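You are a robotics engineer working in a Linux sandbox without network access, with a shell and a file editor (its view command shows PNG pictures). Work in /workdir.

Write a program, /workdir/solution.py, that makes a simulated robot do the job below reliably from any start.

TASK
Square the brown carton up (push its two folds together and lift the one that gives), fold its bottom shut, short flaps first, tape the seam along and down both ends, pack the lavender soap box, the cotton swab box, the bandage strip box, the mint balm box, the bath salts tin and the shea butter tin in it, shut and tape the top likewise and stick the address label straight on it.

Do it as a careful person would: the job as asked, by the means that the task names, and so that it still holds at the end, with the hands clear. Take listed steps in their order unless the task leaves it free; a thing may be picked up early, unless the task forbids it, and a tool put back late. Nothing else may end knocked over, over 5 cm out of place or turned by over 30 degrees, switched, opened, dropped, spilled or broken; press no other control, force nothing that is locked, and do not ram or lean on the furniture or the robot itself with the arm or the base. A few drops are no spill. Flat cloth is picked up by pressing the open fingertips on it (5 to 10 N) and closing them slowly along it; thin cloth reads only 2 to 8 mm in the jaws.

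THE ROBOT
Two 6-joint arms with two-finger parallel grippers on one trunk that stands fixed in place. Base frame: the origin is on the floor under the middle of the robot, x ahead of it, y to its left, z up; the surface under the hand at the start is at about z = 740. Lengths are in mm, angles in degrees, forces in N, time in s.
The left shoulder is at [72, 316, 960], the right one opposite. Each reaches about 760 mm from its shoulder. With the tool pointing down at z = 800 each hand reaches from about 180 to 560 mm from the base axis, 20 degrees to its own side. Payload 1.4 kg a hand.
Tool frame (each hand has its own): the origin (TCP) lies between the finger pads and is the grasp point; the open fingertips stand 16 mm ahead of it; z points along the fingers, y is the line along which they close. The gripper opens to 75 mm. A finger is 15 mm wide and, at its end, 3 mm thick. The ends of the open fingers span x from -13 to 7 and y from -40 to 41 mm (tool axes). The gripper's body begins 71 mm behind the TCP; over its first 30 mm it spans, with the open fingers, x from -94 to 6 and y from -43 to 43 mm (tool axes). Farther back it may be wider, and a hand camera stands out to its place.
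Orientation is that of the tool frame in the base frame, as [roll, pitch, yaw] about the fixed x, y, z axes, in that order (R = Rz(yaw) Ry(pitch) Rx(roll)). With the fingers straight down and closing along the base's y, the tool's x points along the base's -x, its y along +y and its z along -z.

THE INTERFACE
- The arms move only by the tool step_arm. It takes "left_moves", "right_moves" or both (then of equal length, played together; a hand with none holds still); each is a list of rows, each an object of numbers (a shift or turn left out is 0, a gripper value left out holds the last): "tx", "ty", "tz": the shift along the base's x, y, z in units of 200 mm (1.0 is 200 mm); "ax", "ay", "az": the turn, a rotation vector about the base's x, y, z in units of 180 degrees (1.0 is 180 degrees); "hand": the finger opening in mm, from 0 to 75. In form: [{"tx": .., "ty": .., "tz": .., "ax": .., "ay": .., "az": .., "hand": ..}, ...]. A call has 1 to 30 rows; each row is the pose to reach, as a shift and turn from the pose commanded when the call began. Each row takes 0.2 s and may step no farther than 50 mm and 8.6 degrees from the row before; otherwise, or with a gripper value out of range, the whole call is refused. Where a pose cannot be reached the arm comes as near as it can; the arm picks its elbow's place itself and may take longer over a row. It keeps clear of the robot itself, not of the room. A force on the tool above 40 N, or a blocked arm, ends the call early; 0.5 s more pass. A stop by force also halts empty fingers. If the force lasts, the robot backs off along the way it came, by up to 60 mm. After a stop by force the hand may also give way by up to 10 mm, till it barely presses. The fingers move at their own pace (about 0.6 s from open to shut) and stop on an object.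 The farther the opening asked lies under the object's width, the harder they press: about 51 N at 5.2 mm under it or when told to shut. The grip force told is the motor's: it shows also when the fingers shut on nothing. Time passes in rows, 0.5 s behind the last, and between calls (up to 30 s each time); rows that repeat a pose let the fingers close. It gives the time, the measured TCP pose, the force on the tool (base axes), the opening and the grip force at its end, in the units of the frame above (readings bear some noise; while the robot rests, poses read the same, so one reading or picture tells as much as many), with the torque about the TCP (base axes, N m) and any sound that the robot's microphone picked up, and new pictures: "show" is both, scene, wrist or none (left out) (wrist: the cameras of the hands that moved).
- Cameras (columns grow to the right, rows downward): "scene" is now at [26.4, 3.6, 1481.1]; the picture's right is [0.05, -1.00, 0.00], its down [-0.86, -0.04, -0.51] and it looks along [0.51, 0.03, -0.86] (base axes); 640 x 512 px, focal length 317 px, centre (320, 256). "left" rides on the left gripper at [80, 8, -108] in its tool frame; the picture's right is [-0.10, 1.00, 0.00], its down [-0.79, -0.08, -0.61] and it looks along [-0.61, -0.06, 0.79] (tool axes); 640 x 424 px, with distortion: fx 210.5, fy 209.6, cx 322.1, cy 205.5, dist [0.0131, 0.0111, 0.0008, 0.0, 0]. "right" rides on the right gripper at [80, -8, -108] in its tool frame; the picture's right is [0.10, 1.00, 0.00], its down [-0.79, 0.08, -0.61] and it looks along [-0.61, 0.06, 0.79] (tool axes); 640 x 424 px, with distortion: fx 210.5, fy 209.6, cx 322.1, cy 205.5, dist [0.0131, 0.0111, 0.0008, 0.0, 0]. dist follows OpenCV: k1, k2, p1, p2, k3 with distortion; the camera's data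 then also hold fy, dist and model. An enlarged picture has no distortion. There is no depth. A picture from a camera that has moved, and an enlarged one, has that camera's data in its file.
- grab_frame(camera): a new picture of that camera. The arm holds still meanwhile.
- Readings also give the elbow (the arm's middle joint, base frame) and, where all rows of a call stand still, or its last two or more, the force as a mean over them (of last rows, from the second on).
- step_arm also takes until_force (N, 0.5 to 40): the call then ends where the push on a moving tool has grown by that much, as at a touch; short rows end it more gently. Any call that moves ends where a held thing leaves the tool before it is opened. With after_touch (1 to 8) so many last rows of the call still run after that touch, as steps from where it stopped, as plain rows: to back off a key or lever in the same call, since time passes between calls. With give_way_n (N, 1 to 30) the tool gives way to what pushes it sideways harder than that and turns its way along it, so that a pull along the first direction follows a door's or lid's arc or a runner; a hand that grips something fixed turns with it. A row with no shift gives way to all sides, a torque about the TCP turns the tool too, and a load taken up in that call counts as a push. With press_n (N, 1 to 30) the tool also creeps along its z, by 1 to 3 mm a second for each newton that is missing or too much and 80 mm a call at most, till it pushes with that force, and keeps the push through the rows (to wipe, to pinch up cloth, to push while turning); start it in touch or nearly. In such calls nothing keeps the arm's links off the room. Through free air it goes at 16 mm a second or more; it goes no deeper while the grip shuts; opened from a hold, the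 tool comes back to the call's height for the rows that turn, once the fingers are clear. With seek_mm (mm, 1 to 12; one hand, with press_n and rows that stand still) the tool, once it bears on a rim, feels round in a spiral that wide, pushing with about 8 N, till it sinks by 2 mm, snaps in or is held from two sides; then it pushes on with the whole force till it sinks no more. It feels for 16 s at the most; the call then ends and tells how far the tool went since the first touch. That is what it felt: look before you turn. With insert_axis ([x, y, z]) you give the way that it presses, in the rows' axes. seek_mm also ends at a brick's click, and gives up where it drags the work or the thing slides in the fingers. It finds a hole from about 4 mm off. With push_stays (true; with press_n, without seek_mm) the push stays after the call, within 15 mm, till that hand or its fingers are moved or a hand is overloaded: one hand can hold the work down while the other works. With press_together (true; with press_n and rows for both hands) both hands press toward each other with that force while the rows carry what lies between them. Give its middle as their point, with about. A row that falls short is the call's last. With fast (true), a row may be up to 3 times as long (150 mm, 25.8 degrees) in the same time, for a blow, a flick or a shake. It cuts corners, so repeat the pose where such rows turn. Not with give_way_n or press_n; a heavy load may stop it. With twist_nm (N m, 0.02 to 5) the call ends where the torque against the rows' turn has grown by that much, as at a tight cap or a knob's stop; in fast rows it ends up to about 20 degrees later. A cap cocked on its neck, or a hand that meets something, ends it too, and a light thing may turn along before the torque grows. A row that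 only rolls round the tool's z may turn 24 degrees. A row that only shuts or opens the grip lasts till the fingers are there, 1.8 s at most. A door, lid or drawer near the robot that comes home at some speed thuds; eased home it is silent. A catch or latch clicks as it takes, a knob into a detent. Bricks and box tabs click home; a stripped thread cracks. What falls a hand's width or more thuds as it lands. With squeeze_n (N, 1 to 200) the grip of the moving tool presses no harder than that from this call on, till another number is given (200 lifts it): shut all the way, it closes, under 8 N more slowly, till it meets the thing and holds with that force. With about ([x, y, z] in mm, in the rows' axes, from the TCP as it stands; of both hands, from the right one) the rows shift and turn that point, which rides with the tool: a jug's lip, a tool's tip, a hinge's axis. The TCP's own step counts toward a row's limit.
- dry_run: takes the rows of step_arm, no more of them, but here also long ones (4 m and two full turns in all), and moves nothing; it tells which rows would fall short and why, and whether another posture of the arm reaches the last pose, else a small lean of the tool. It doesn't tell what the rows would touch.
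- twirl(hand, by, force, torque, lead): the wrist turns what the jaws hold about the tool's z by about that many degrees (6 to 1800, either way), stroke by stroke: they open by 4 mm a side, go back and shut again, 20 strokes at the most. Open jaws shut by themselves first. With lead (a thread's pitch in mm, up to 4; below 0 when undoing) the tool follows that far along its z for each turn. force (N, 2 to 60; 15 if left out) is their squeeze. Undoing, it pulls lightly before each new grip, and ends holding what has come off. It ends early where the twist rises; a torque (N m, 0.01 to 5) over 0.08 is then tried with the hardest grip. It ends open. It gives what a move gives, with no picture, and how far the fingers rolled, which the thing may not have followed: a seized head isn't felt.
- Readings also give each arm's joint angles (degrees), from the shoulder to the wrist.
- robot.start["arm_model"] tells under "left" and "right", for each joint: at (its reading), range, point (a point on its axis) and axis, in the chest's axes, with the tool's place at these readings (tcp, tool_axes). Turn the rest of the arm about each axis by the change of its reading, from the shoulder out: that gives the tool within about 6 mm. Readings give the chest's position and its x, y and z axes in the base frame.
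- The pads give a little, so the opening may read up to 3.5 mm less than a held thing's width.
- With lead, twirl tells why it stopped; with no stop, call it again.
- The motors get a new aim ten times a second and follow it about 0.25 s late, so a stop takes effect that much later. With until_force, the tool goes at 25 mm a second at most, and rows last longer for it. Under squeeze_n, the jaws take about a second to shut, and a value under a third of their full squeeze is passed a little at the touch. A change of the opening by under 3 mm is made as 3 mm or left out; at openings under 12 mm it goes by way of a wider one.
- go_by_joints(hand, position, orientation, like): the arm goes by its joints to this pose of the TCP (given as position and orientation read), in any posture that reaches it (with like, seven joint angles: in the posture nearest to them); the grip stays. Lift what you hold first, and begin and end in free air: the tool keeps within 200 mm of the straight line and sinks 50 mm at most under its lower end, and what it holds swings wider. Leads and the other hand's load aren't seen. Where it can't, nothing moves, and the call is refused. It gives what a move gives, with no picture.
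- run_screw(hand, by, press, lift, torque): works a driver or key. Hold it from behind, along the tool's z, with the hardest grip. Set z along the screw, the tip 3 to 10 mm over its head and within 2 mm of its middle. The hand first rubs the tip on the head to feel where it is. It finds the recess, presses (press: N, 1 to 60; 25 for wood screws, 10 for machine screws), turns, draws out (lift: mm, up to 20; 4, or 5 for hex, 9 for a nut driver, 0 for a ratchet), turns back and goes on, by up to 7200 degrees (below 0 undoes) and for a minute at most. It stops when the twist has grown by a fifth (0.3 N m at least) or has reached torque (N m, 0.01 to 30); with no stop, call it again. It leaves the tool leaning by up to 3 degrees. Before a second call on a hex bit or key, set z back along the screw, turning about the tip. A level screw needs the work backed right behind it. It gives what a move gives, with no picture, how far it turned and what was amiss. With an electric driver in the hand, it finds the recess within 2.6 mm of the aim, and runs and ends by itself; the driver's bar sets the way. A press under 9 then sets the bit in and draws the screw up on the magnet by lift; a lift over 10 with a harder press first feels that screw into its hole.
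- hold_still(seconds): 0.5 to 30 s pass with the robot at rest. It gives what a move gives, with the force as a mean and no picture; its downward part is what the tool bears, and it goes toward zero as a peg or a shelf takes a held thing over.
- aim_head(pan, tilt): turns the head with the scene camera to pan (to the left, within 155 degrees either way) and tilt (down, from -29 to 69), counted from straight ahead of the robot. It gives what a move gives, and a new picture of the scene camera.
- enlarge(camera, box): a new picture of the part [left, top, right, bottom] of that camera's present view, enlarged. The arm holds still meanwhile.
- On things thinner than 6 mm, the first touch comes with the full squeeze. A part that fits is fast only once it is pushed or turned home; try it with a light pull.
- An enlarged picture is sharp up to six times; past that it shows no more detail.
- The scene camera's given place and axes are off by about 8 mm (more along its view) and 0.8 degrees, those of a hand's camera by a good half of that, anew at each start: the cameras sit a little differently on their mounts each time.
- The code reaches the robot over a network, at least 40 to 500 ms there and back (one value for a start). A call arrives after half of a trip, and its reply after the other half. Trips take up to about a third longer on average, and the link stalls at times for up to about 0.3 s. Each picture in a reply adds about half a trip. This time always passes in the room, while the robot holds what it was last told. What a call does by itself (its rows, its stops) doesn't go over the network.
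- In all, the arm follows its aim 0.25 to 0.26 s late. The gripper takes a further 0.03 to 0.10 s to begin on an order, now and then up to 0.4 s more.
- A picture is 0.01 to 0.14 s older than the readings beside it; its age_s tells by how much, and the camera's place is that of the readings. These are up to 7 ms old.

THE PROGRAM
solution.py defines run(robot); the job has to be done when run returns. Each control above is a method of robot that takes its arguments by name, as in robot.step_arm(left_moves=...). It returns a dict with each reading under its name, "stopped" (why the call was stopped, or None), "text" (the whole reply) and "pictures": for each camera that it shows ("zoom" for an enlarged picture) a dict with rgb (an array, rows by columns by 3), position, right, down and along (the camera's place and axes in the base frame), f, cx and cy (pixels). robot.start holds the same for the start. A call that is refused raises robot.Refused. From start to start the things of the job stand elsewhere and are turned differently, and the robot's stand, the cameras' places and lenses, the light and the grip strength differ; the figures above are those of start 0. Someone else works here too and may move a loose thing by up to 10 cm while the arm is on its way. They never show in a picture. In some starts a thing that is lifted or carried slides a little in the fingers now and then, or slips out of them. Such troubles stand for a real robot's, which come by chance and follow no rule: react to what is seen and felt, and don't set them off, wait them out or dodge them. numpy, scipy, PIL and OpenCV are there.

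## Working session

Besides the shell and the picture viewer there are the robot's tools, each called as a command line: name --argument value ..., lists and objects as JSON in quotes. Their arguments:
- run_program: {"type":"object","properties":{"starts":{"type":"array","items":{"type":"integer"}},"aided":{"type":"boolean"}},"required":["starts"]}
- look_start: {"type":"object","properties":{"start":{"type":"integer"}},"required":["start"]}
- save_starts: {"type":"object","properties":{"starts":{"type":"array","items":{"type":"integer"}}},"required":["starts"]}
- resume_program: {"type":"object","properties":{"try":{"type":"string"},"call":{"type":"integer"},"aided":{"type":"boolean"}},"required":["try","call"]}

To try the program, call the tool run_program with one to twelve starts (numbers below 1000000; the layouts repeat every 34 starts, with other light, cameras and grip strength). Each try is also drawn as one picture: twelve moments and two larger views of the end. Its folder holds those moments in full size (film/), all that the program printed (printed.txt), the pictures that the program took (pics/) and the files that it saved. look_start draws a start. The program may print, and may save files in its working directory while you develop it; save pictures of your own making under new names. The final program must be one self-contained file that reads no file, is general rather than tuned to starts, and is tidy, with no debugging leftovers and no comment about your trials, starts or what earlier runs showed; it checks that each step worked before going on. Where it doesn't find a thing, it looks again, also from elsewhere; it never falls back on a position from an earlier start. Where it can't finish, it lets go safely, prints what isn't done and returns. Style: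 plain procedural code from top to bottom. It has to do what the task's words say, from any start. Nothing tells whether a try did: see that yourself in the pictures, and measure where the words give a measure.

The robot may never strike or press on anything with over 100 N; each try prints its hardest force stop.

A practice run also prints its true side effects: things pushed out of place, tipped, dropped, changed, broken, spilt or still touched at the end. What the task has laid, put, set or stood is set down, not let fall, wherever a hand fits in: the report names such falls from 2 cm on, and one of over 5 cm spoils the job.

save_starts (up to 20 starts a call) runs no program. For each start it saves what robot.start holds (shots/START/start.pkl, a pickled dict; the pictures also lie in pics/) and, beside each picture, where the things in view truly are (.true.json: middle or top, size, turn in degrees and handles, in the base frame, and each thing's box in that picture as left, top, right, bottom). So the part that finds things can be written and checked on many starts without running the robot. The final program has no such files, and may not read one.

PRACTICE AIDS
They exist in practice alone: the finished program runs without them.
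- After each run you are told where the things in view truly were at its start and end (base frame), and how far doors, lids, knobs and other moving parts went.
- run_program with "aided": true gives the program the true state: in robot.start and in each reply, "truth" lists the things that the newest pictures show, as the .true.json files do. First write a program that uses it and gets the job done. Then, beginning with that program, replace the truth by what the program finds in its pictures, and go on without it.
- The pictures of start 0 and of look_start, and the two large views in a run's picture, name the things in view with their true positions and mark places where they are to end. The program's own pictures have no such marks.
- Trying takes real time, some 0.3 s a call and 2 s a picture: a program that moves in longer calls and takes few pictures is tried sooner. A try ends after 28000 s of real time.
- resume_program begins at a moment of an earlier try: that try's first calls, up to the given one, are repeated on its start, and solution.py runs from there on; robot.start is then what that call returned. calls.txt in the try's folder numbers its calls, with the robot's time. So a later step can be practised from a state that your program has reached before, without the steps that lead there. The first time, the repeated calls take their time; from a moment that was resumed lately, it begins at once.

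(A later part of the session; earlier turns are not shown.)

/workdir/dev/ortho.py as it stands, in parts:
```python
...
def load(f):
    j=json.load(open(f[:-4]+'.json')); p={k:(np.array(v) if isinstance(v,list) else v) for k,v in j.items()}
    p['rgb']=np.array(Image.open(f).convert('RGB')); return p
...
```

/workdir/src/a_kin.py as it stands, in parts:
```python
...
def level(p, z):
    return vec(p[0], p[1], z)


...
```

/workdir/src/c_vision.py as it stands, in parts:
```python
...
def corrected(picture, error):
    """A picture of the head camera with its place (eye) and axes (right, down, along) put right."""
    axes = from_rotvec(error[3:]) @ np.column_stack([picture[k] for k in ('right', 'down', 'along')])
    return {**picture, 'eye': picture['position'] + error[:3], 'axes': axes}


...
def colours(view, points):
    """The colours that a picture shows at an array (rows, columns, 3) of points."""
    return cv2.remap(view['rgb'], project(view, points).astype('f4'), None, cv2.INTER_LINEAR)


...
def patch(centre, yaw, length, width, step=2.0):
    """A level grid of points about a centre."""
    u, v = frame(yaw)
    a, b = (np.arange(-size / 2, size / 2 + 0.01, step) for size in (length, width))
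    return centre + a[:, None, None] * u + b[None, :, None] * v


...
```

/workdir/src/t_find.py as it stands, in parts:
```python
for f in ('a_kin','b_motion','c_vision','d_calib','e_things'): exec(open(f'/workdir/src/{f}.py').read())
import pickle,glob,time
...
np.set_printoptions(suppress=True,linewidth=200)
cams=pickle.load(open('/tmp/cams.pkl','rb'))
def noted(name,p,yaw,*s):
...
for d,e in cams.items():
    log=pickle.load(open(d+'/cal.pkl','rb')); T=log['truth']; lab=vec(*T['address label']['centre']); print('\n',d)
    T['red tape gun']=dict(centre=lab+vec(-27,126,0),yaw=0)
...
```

View /workdir/pics/m.png

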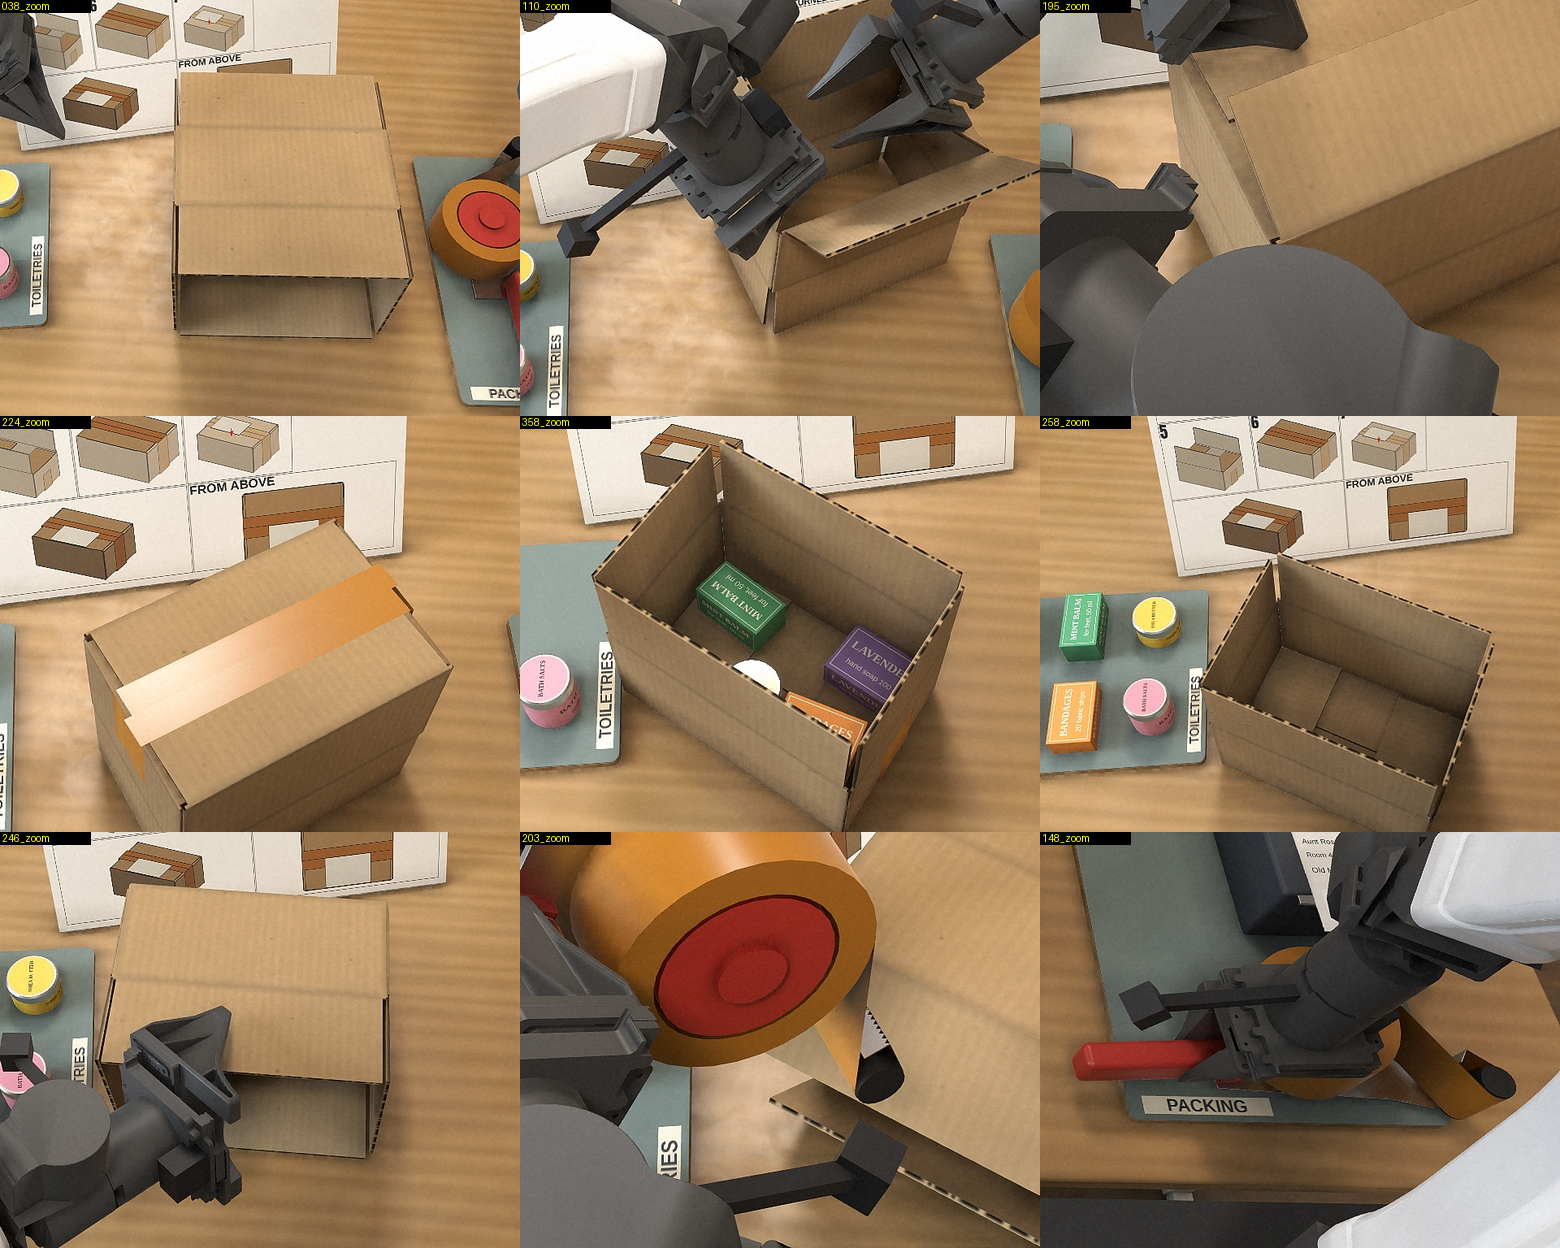

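```bash
cd /workdir/src; cat > t_col.py <<'E'
for f in ('a_kin','b_motion','c_vision','d_calib','e_things'): exec(open(f'/workdir/src/{f}.py').read())
import pickle
from PIL import Image
np.set_printoptions(suppress=True,linewidth=200,precision=2)
cams=pickle.load(open('/tmp/cams.pkl','rb')); ims=[]
for d,e in cams.items():
    log=pickle.load(open(d+'/cal.pkl','rb')); T=log['truth']; v=corrected(log['left'],e); ims.append(v['rgb']); print(d[-8:],end=' ')
    for n,(s,_,_) in ITEMS.items():
        c=colours(v,patch(level(T[n]['centre'],749+s[2]),T[n]['yaw'],s[0]-20,s[1]-20)); print(n[:4],np.median(hsv(c).reshape(3,-1),1),end=' ')
    print()
Image.fromarray(np.vstack([np.hstack(ims[:2]),np.hstack(ims[2:])])).save('/workdir/pics/m.png')
E
python3 t_col.py
```

```text
1_start1 lave [288.36   0.21   0.99] cott [180.     0.14   1.  ] band [50.16  0.34  0.99] mint [131.49   0.33   0.97] bath [333.33   0.07   1.  ] shea [60.    0.36  1.  ] 
_start18 lave [273.67   0.27   0.85] cott [200.24   0.32   0.94] band [36.16  0.59  0.99] mint [135.37   0.39   0.79] bath [348.18   0.26   1.  ] shea [54.65  0.61  1.  ] 
_start25 lave [268.18   0.3    0.89] cott [200.45   0.34   0.96] band [35.42  0.54  0.99] mint [140.     0.41   0.8 ] bath [348.     0.25   1.  ] shea [53.38  0.53  1.  ] 
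_start28 lave [270.88   0.28   0.91] cott [199.31   0.32   0.97] band [37.15  0.53  0.99] mint [138.88   0.37   0.83] bath [343.2   0.2   1. ] shea [55.77  0.56  1.  ] 
```

View /workdir/pics/m.png

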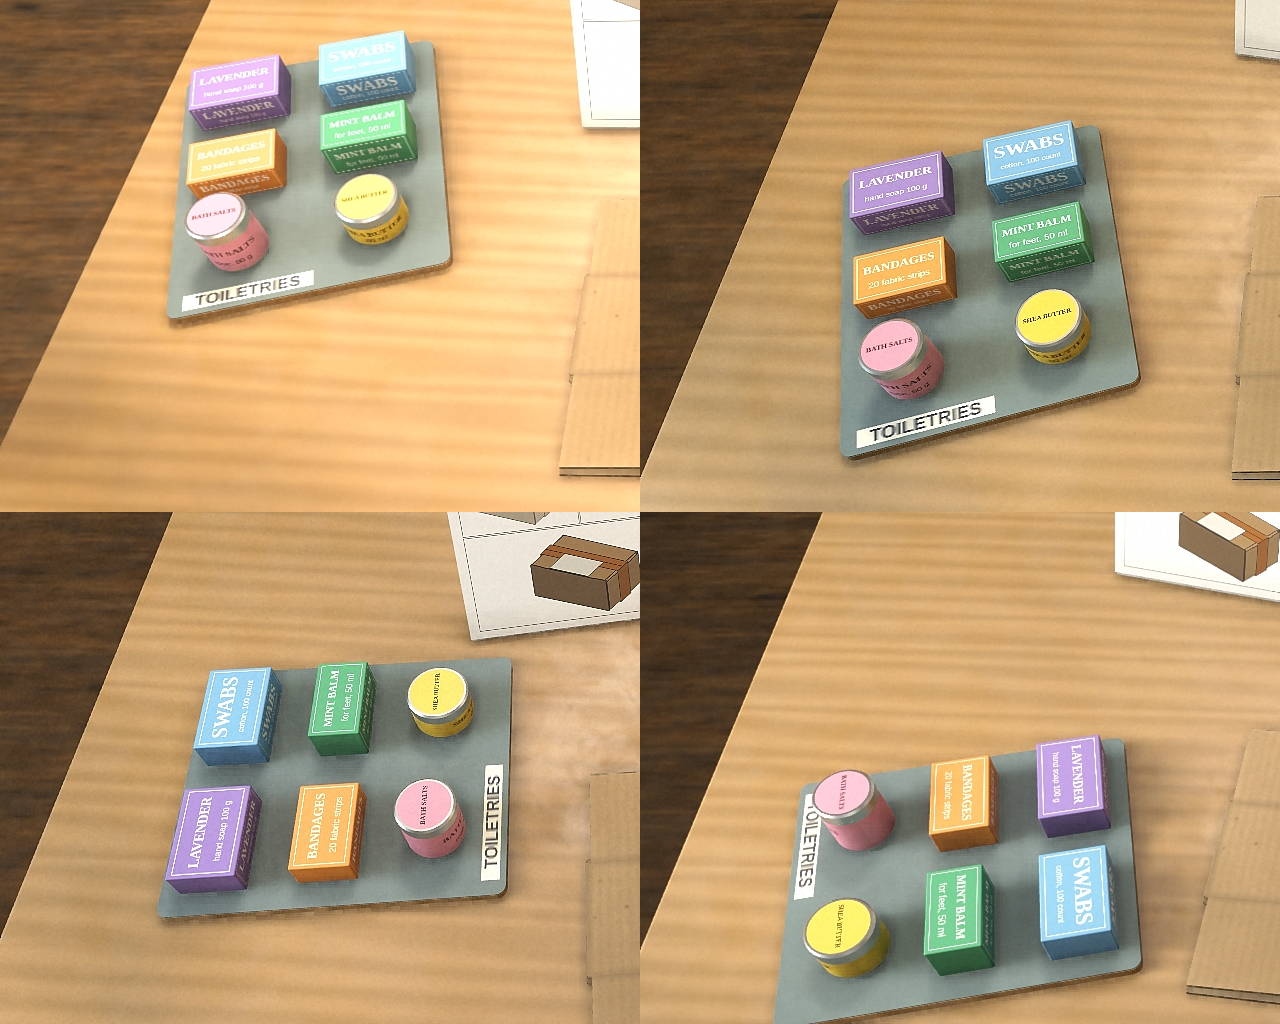

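```bash
cd /workdir; ls; ls src dev; wc -l src/*.py dev/*.py | tail -80
```

```text
__pycache__
dev
pics
runs
shots
solution.py
src
start0
dev:
box.py
cal1.py
cal10.py
cal11.py
cal12.py
cal13.py
cal14.py
cal2.py
cal3.py
cal4.py
cal5.py
cal6.py
cal7.py
cal8.py
cal9.py
cam.py
col.py
col1.py
dbg.py
e1.py
e10.py
e11.py
e12.py
e13.py
e14.py
e15.py
e16.py
e17.py
e18.py
e19.py
e2.py
e20.py
e21.py
e22.py
e23.py
e3.py
e4.py
e5.py
e6.py
e7.py
e8.py
e9.py
edge.py
gs.py
gun.py
kin.py
lay.py
lay2.py
mk.sh
mont.py
motion.py
ortho.py
pack.py
s1.py
t1.py
t10.py
t11.py
t12.py
t13.py
t14.py
t15.py
t16.py
t17.py
t2.py
t3.py
t4.py
t5.py
t6.py
t7.py
t8.py
t9.py
tape.py
ts.py
v.sh

src:
a_kin.py
b_motion.py
c_vision.py
d_calib.py
e_things.py
t_col.py
t_find.py
t_shows.py
t_table.py
   107 src/c_vision.py
   103 src/d_calib.py
   113 src/e_things.py
    11 src/t_col.py
    23 src/t_find.py
    56 src/t_shows.py
    12 src/t_table.py
   157 dev/box.py
    39 dev/cal1.py
    28 dev/cal10.py
    46 dev/cal11.py
    16 dev/cal12.py
    42 dev/cal13.py
    15 dev/cal14.py
    46 dev/cal2.py
    21 dev/cal3.py
    16 dev/cal4.py
    17 dev/cal5.py
    50 dev/cal6.py
    16 dev/cal7.py
    29 dev/cal8.py
    36 dev/cal9.py
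    76 dev/cam.py
    26 dev/col.py
    26 dev/col1.py
    68 dev/dbg.py
    28 dev/e1.py
    30 dev/e10.py
    45 dev/e11.py
    17 dev/e12.py
     9 dev/e13.py
    17 dev/e14.py
    14 dev/e15.py
     8 dev/e16.py
    19 dev/e17.py
    16 dev/e18.py
    21 dev/e19.py
    18 dev/e2.py
    18 dev/e20.py
    26 dev/e21.py
    24 dev/e22.py
    41 dev/e23.py
    29 dev/e3.py
    25 dev/e4.py
    16 dev/e5.py
    18 dev/e6.py
    17 dev/e7.py
    20 dev/e8.py
    28 dev/e9.py
    46 dev/edge.py
    29 dev/gs.py
    13 dev/gun.py
   114 dev/kin.py
    12 dev/lay.py
    14 dev/lay2.py
    11 dev/mont.py
   175 dev/motion.py
    17 dev/ortho.py
    76 dev/pack.py
    50 dev/s1.py
     8 dev/t1.py
    17 dev/t10.py
     7 dev/t11.py
    18 dev/t12.py
    13 dev/t13.py
    23 dev/t14.py
     8 dev/t15.py
    13 dev/t16.py
    48 dev/t17.py
    11 dev/t2.py
    12 dev/t3.py
    19 dev/t4.py
    25 dev/t5.py
    20 dev/t6.py
    19 dev/t7.py
    10 dev/t8.py
    12 dev/t9.py
   108 dev/tape.py
    37 dev/ts.py
  2993 total
```

```bash
cd /workdir/src; cat a_kin.py b_motion.py c_vision.py
```

```text
"""Squares up a flat carton, shuts and tapes its bottom, packs six toiletries, shuts and tapes its top and labels it."""
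import cv2
import numpy as np
from scipy.optimize import least_squares
from scipy.spatial.transform import Rotation

TABLE = 740.0
X, Y, Z = np.eye(3)
SIDE = {'left': 1.0, 'right': -1.0}
state = {}


class Trouble(Exception):
    """A step that has not worked and cannot be put right."""


# ---------------------------------------------------------------- geometry

def vec(*a):
    return np.array(a, float)


def norm(v):
    return float(np.linalg.norm(v))


def unit(v):
    return v / norm(v)


def cs(deg):
    return np.cos(np.radians(deg)), np.sin(np.radians(deg))


def wrapped(deg, period=360):
    return (deg + period / 2) % period - period / 2


def bearing(v):
    return np.degrees(np.arctan2(v[1], v[0]))


def level(p, z):
    return vec(p[0], p[1], z)


def from_rotvec(deg):
    return cv2.Rodrigues(np.radians(deg))[0]


def rotvec(R):
    return np.degrees(Rotation.from_matrix(R).as_rotvec())


def rot(axis, deg):
    return from_rotvec(unit(axis) * deg)


def frame(yaw):
    """The long axis (u, to the right) and the short axis (v, away) of a thing that is turned by yaw."""
    c, s = cs(yaw)
    return vec(c, s, 0), vec(-s, c, 0)


def tool_axes(z, x):
    """The tool's orientation with the fingers along z and the camera's side toward x."""
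    z = unit(z)
    x = unit(x - z * (x @ z))
    return np.column_stack([x, np.cross(z, x), z])


def slant(lean, yaw):
    """Fingers that lean from straight down toward the bearing yaw, the camera behind them."""
    d = frame(yaw)[0]
    return tool_axes(cs(lean)[1] * d - cs(lean)[0] * Z, -cs(lean)[0] * d - cs(lean)[1] * Z)


def up(target, h):
    return target[0] + h * Z, target[1]


def between(a, b, t):
    return a[0] + (b[0] - a[0]) * t, from_rotvec(rotvec(b[1] @ a[1].T) * t) @ a[1]


# ---------------------------------------------------------------- the arms

LO, HI = vec(-148, -88, 2, -88, 2, -118), vec(173, 118, 175, 88, 178, 118)
SHOULDER_OUT, UPPER, FORE, FORE_OFF, WRIST, HAND = 20.0, 264.0, 245.0, 60.0, 73.7, vec(43.5, 0, 166.5)
STIFFNESS = vec(200, 350, 225, 14, 12, 10)
FINGERTIP = vec(0, 0, 16)
DOWN = slant(0, 0)
PARK = {hand: (vec(200, 520 * s, 1020), DOWN) for hand, s in SIDE.items()}
# An arm's errors: six joint offsets, the shift and the turn of its base, and the sag of its wrist.
AS_READ = np.zeros(13)


def arm_base(hand, errors):
    return vec(60, 300 * SIDE[hand], 960) + errors[6:9], from_rotvec(errors[9:12])


def chain(hand, q, errors=None):
    """Shoulder, elbow, the two wrist joints, TCP and tool axes for six motor angles."""
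    errors = state['errors'][hand] if errors is None else errors
    s, (base, R) = SIDE[hand], arm_base(hand, errors)
    q = q + errors[:6]
    R = R @ rot(Z, -s * q[0])
    shoulder = base + R @ vec(SHOULDER_OUT, 0, 0)
    R = R @ rot(Y, q[1])
    elbow = shoulder + R @ vec(0, 0, UPPER)
    R = R @ rot(Y, q[2])
    wrist = elbow + R @ vec(-FORE_OFF, 0, FORE)
    R = R @ rot(Y, q[3] + errors[12] * cs(q[1:4].sum())[1])
    heel = wrist + R @ vec(0, 0, WRIST)
    R = R @ rot(X, -s * (q[4] - 90)) @ rot(Z, -s * q[5])
    return shoulder, elbow, wrist, heel, heel + R @ HAND, R


def solve_arm(hand, target, errors=None):
    """The motor angles for a TCP pose, and the least distance to a joint limit in degrees (below 0: out of reach)."""
    errors = state['errors'][hand] if errors is None else errors
    s, (base, B) = SIDE[hand], arm_base(hand, errors)
    w = (target[0] - target[1] @ HAND - base) @ B
    A = rot(Z, -bearing(w)) @ B.T @ target[1]
    side = -np.degrees(np.arcsin(np.clip(A[1, 2], -1, 1)))
    pitch = wrapped(np.degrees(np.arctan2(A[0, 2], A[2, 2])) - 135) + 135
    roll = bearing(((rot(Y, pitch) @ rot(X, side)).T @ A)[:, 0])
    r, h = np.hypot(w[0], w[1]) - SHOULDER_OUT - WRIST * cs(pitch)[1], w[2] - WRIST * cs(pitch)[0]
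    fore, reach = np.hypot(FORE, FORE_OFF), np.hypot(r, h)
    bend = np.arccos(np.clip((reach ** 2 - UPPER ** 2 - fore ** 2) / (2 * UPPER * fore), -1, 1))
    q2 = np.degrees(np.arctan2(r, h) - np.arctan2(fore * np.sin(bend), UPPER + fore * np.cos(bend)))
    q3 = np.degrees(bend + np.arctan2(FORE_OFF, FORE))
    q4 = pitch - errors[12] * cs(pitch)[1] - q2 - q3
    q = vec(-s * bearing(w), q2, q3, q4, 90 - s * side, -s * roll) - errors[:6]
    return q, min(np.min(q - LO), np.min(HI - q), (UPPER + fore - 6 - reach) / 1.5)


def margin(hand, target):
    return solve_arm(hand, target)[1]


def eased(hand, target, spare=1.5):
    """The pose with the least change of the tool's roll and lean that the arm can reach."""
    (p, R), (q, room) = target, solve_arm(hand, target)
    if room >= spare:
        return target
    R = R @ rot(Z, SIDE[hand] * (q[5] - np.clip(q[5], LO[5] + spare + 1, HI[5] - spare - 1)))
    axis = np.cross(p - arm_base(hand, AS_READ)[0], Z)
    for lean in np.arange(0, 70, 0.5):
        for sign in (1, -1):
            if margin(hand, (p, rot(axis, sign * lean) @ R)) >= spare:
                return p, rot(axis, sign * lean) @ R
    return target


def braced(hand, target, loads):
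    """The command that brings the soft arm onto the target under loads, given as (place, force on the tool)."""
    p, R = eased(hand, target)
    q = solve_arm(hand, (p, R))[0]
    moved = [chain(hand, q + 0.01 * e)[4:] for e in np.eye(6)]
    p, R = chain(hand, q)[4:]
    work = [sum(f @ (a + B @ R.T @ (place - p) - place) for place, f in loads) for a, B in moved]
    torque = np.array(work) / np.radians(0.01) / 1000
    return chain(hand, q - np.degrees(torque / STIFFNESS))[4:]


def tip_pose(place, R, point=FINGERTIP):
    return place - R @ point, R


def pushing(hand, place, R, push):
    """The command with which the fingertips stay at a place and push with the given force."""
    return braced(hand, tip_pose(place, R), [(place, -push)])


# ---------------------------------------------------------------- moving

def motor_angles(hand):
    now = state['now']
    R = Rotation.from_euler('xyz', now[hand + '_orientation'], degrees=True).as_matrix()
    return solve_arm(hand, (vec(*now[hand + '_position']), R), AS_READ)[0]


def pose(hand):
    """Where the TCP truly is."""
    return chain(hand, motor_angles(hand))[4:]


def aim(hand):
    """Where the TCP was last told to be."""
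    return chain(hand, state['aim'][hand])[4:]


def tip(hand):
    p, R = pose(hand)
    return p + R @ FINGERTIP


def gap(hand):
    return float(state['now'][hand + '_finger_gap'])


def begin(robot):
    state.update(now=robot.start, errors={hand: AS_READ for hand in SIDE}, camera_error=np.zeros(6), heard='')
    state['aim'] = {hand: motor_angles(hand) for hand in SIDE}


def wait(robot, seconds):
    state['now'] = robot.hold_still(seconds=seconds)


def play(robot, rows, grips=None, **options):
    """Sends true poses, a list for each hand, in calls of 30 rows at most. Gives the reason if the arms were stopped."""
    angles = {hand: [solve_arm(hand, target)[0] for target in poses] for hand, poses in rows.items()}
    for first in range(0, len(next(iter(rows.values()))), 30):
        moves = {}
        for hand in rows:
            p0, R0 = chain(hand, state['aim'][hand], AS_READ)[4:]
            moves[hand + '_moves'] = []
            for q in angles[hand][first:first + 30]:
                p, R = chain(hand, q, AS_READ)[4:]
                row = dict(zip(('tx', 'ty', 'tz', 'ax', 'ay', 'az'), np.r_[(p - p0) / 200, rotvec(R @ R0.T) / 180].tolist()))
                if grips and hand in grips:
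                    row['hand'] = float(np.clip(grips[hand], 0, 75))
                moves[hand + '_moves'].append(row)
        now = state['now'] = robot.step_arm(**moves, **options)
        state['heard'] += str(now.get('heard', ''))
        stopped = now['stopped'] or next((key for key in now if 'out of reach' in key), None)
        for hand in rows:
            state['aim'][hand] = motor_angles(hand) if stopped else angles[hand][first:first + 30][-1]
        called(now, stopped)  # dbg
        if stopped:
            return stopped
    return None


def round_by_wrist(hand, a, b):
    """Eight poses from a to b. A wide turn goes the way that the wrist's joints allow."""
    qa, qb = solve_arm(hand, a)[0], solve_arm(hand, b)[0]
    if norm(rotvec(b[1] @ a[1].T)) < 50 and abs(qa[5] - qb[5]) < 90:
        return [between(a, b, t) for t in np.arange(1, 9) / 8]
    return [(a[0] + (b[0] - a[0]) * t, chain(hand, qa + (qb - qa) * t)[5]) for t in np.arange(1, 8) / 8] + [b]


def steps(a, b, mm, deg):
    return max(norm(b[0] - a[0]) / mm, norm(rotvec(b[1] @ a[1].T)) / deg, 1e-3)


def move(robot, left=None, right=None, mm=35.0, deg=7.0, rest=0, grips=None, **options):
    """Moves one hand or both through a pose or a list of poses, by mm and deg a row; two lists are played in step."""
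    ways = {hand: [aim(hand)] + [eased(hand, target) for target in (way if isinstance(way, list) else [way])]
            for hand, way in (('left', left), ('right', right)) if way is not None}
    count = max(len(way) for way in ways.values())
    for hand, way in ways.items():
        way += way[-1:] * (count - len(way))
        ways[hand] = way[:1] + [target for a, b in zip(way, way[1:]) for target in round_by_wrist(hand, a, b)]
    legs = 8 * (count - 1)
    length = np.cumsum([0] + [max(steps(way[i], way[i + 1], mm, deg) for way in ways.values()) for i in range(legs)])
    rows = {hand: [aim(hand)] for hand in ways}
    for u in np.interp(np.linspace(0, length[-1], int(np.ceil(length[-1])) + 1)[1:], length, np.arange(legs + 1)):
        i = min(int(u), legs - 1)
        ends = {hand: (rows[hand][-1], eased(hand, between(way[i], way[i + 1], u - i), 1.0)) for hand, way in ways.items()}
        parts = int(np.ceil(max(steps(a, b, 47, 8.1) for a, b in ends.values())))
        for hand, (a, b) in ends.items():
            rows[hand] += [between(a, b, (k + 1) / parts) for k in range(parts)]
    return play(robot, {hand: poses[1:] + poses[-1:] * rest for hand, poses in rows.items()}, grips, **options)


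def move_both(robot, pose_of, way, **options):
    """Moves both hands through the poses that pose_of(hand, *w) gives for each w of the way."""
    return move(robot, **{hand: [pose_of(hand, *w) for w in way] for hand in SIDE}, **options)


def grip(robot, hand, opening, **options):
    play(robot, {hand: [aim(hand)] * 2}, {hand: opening}, **options)
    return gap(hand)


def lag(hand, most=45.0):
    """The shift and turn by which the command leads the hand."""
    (p, R), (pa, Ra) = pose(hand), aim(hand)
    k = most / max(most, norm(pa - p))
    return k * (pa - p), k * rotvec(Ra @ R.T)


def shifted(target, bias):
    return target[0] + bias[0], from_rotvec(bias[1]) @ target[1]


def lead(robot, most=45.0, left=None, right=None, **options):
    """Moves like move(), the command leading by as much as the hand has lagged so far."""
    ways = {hand: [shifted(eased(hand, target), lag(hand, most)) for target in (way if isinstance(way, list) else [way])]
            for hand, way in (('left', left), ('right', right)) if way is not None}
    return move(robot, **ways, **options)


def bear_down(robot, hand, place, R, force):
    """Presses the fingertips on a level face; gives their place as felt."""
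    for _ in range(2):
        move(robot, **{hand: pushing(hand, place, R, -force * Z)}, mm=7, rest=1)
        place = level(place, tip(hand)[2])
    return place


def park(robot, *hands):
    """Takes the hands up and out of the head camera's way."""
    move(robot, **{hand: [up(aim(hand), max(0, 1020 - aim(hand)[0][2])), PARK[hand]] for hand in hands or SIDE}, mm=45, deg=8)


# ---------------------------------------------------------------- seeing

def corrected(picture, error):
    """A picture of the head camera with its place (eye) and axes (right, down, along) put right."""
    axes = from_rotvec(error[3:]) @ np.column_stack([picture[k] for k in ('right', 'down', 'along')])
    return {**picture, 'eye': picture['position'] + error[:3], 'axes': axes}


def project(view, points):
    d = (points - view['eye']) @ view['axes']
    return d[..., :2] / d[..., 2:] * view['f'] + [view['cx'] - 0.5, view['cy'] - 0.5]


def sighted(view, pixel, z):
    """The point at height z that a pixel shows."""
    ray = view['axes'] @ vec(pixel[0] + 0.5 - view['cx'], pixel[1] + 0.5 - view['cy'], view['f'])
    return view['eye'] + ray * (z - view['eye'][2]) / ray[2]


def px_per_mm(view, point):
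    return view['f'] / ((point - view['eye']) @ view['axes'][:, 2])


def look_wide(robot, pan=0, tilt=56):
    state['now'] = robot.aim_head(pan=pan, tilt=tilt)
    state['wide'] = state['now']['pictures']['scene']
    return corrected(state['wide'], state['camera_error'])


def look(robot, point, half):
    """An enlarged picture that reaches half mm to either side of a point."""
    wide = corrected(state['wide'], state['camera_error'])
    size = min(half * px_per_mm(wide, point), 319) * vec(1, 0.8)
    middle = np.clip(project(wide, point), size, vec(640, 512) - size)
    reply = robot.enlarge(camera='scene', box=[int(a) for a in (*(middle - size), *(middle + size))])
    looked(reply)  # dbg
    return corrected(reply['pictures']['zoom'], state['camera_error'])


def colours(view, points):
    """The colours that a picture shows at an array (rows, columns, 3) of points."""
    return cv2.remap(view['rgb'], project(view, points).astype('f4'), None, cv2.INTER_LINEAR)


def hsv(rgb):
    """Hue in degrees, saturation and brightness from 0 to 1."""
    return cv2.cvtColor(rgb.astype('f4') / 255, cv2.COLOR_RGB2HSV).transpose(2, 0, 1)


def patch(centre, yaw, length, width, step=2.0):
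    """A level grid of points about a centre."""
    u, v = frame(yaw)
    a, b = (np.arange(-size / 2, size / 2 + 0.01, step) for size in (length, width))
    return centre + a[:, None, None] * u + b[None, :, None] * v


def ring(*corners):
    return list(zip(corners, corners[1:] + corners[:1]))


def rectangle(length, width, z, along=0.0, across=0.0):
    return ring(*[(along + a * length / 2, across + b * width / 2, z) for a, b in ((-1, -1), (1, -1), (1, 1), (-1, 1))])


def circle(radius, z, along=0.0, across=0.0):
    return ring(*[(along + 1.02 * radius * cs(a)[0], across + 1.02 * radius * cs(a)[1], z) for a in range(0, 360, 30)])


def edge_scores(view, image, pieces, places, yaw, reach):
    """For each place of a thing, how clearly the picture shows its edges there, from 0 to 1."""
    points = pieces @ rot(Z, yaw).T
    ends = project(view, points[:, [0, -1]] + places.mean(0))
    across = (ends[:, 1] - ends[:, 0])[:, ::-1] * vec(1, -1)
    across *= reach / np.linalg.norm(across, axis=1, keepdims=True)
    pixels = project(view, places[:, None, None] + points)
    sides = [cv2.remap(image, (pixels + s * across[:, None]).reshape(len(places), -1, 2).astype('f4'), None,
                       cv2.INTER_LINEAR, borderMode=cv2.BORDER_REPLICATE) for s in (-1, 1)]
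    contrast = np.linalg.norm((sides[0] - sides[1]).reshape(*pixels.shape[:3], 3).mean(2), axis=2)
    return (contrast / (contrast + 0.15)).mean(1)


def fit_edges(view, edges, place, yaw, mm, deg):
    """Slides a thing's edges by up to mm (one figure, or one for x and y each) and turns them by up to deg about a guess,
    till they lie on those in the picture. Gives place, yaw and score."""
    pieces = []
    for a, b in np.array(edges, float):
        n = int(np.ceil(norm(b - a) / 45))
        pieces += list(np.linspace(a, b, 6 * n + 2)[1:-1].reshape(n, 6, 3))
    pieces, place, mm = np.array(pieces), level(place, 0), mm * np.ones(2)
    per_mm, scale = np.degrees(1 / np.linalg.norm(pieces[..., :2], axis=2).max()), px_per_mm(view, place + pieces.mean((0, 1)))
    picture, best = np.log(view['rgb'].astype('f4') + 12), [(0, place, yaw)]
    for step, keep in ((4, 5), (1.4, 2), (0.5, 1)):
        blur = max(0.8, 0.45 * step * scale)
        image, found = cv2.GaussianBlur(picture, (0, 0), blur), []
        grid = np.stack(np.meshgrid(*[step * np.arange(-n, n + 1) for n in np.ceil(mm / step - 0.2)], 0), -1).reshape(-1, 3)
        for _, p, a in best:
            for turn in np.linspace(-deg, deg, 2 * int(deg / step / per_mm + 0.9) + 1):
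                scores = edge_scores(view, image, pieces, p + grid, a + turn, 1.5 * blur)
                found += [(float(scores[i]), p + grid[i], a + turn) for i in np.argsort(-scores)[:12]]
        best = []
        for f in sorted(found, key=lambda f: -f[0]):
            if len(best) < keep and all(norm(f[1] - b[1]) + abs(f[2] - b[2]) / per_mm > 2.5 * step for b in best):
                best.append(f)
        mm, deg = step * (mm > 0), step * per_mm * (deg > 0)
    return best[0][1], best[0][2], best[0][0]
```

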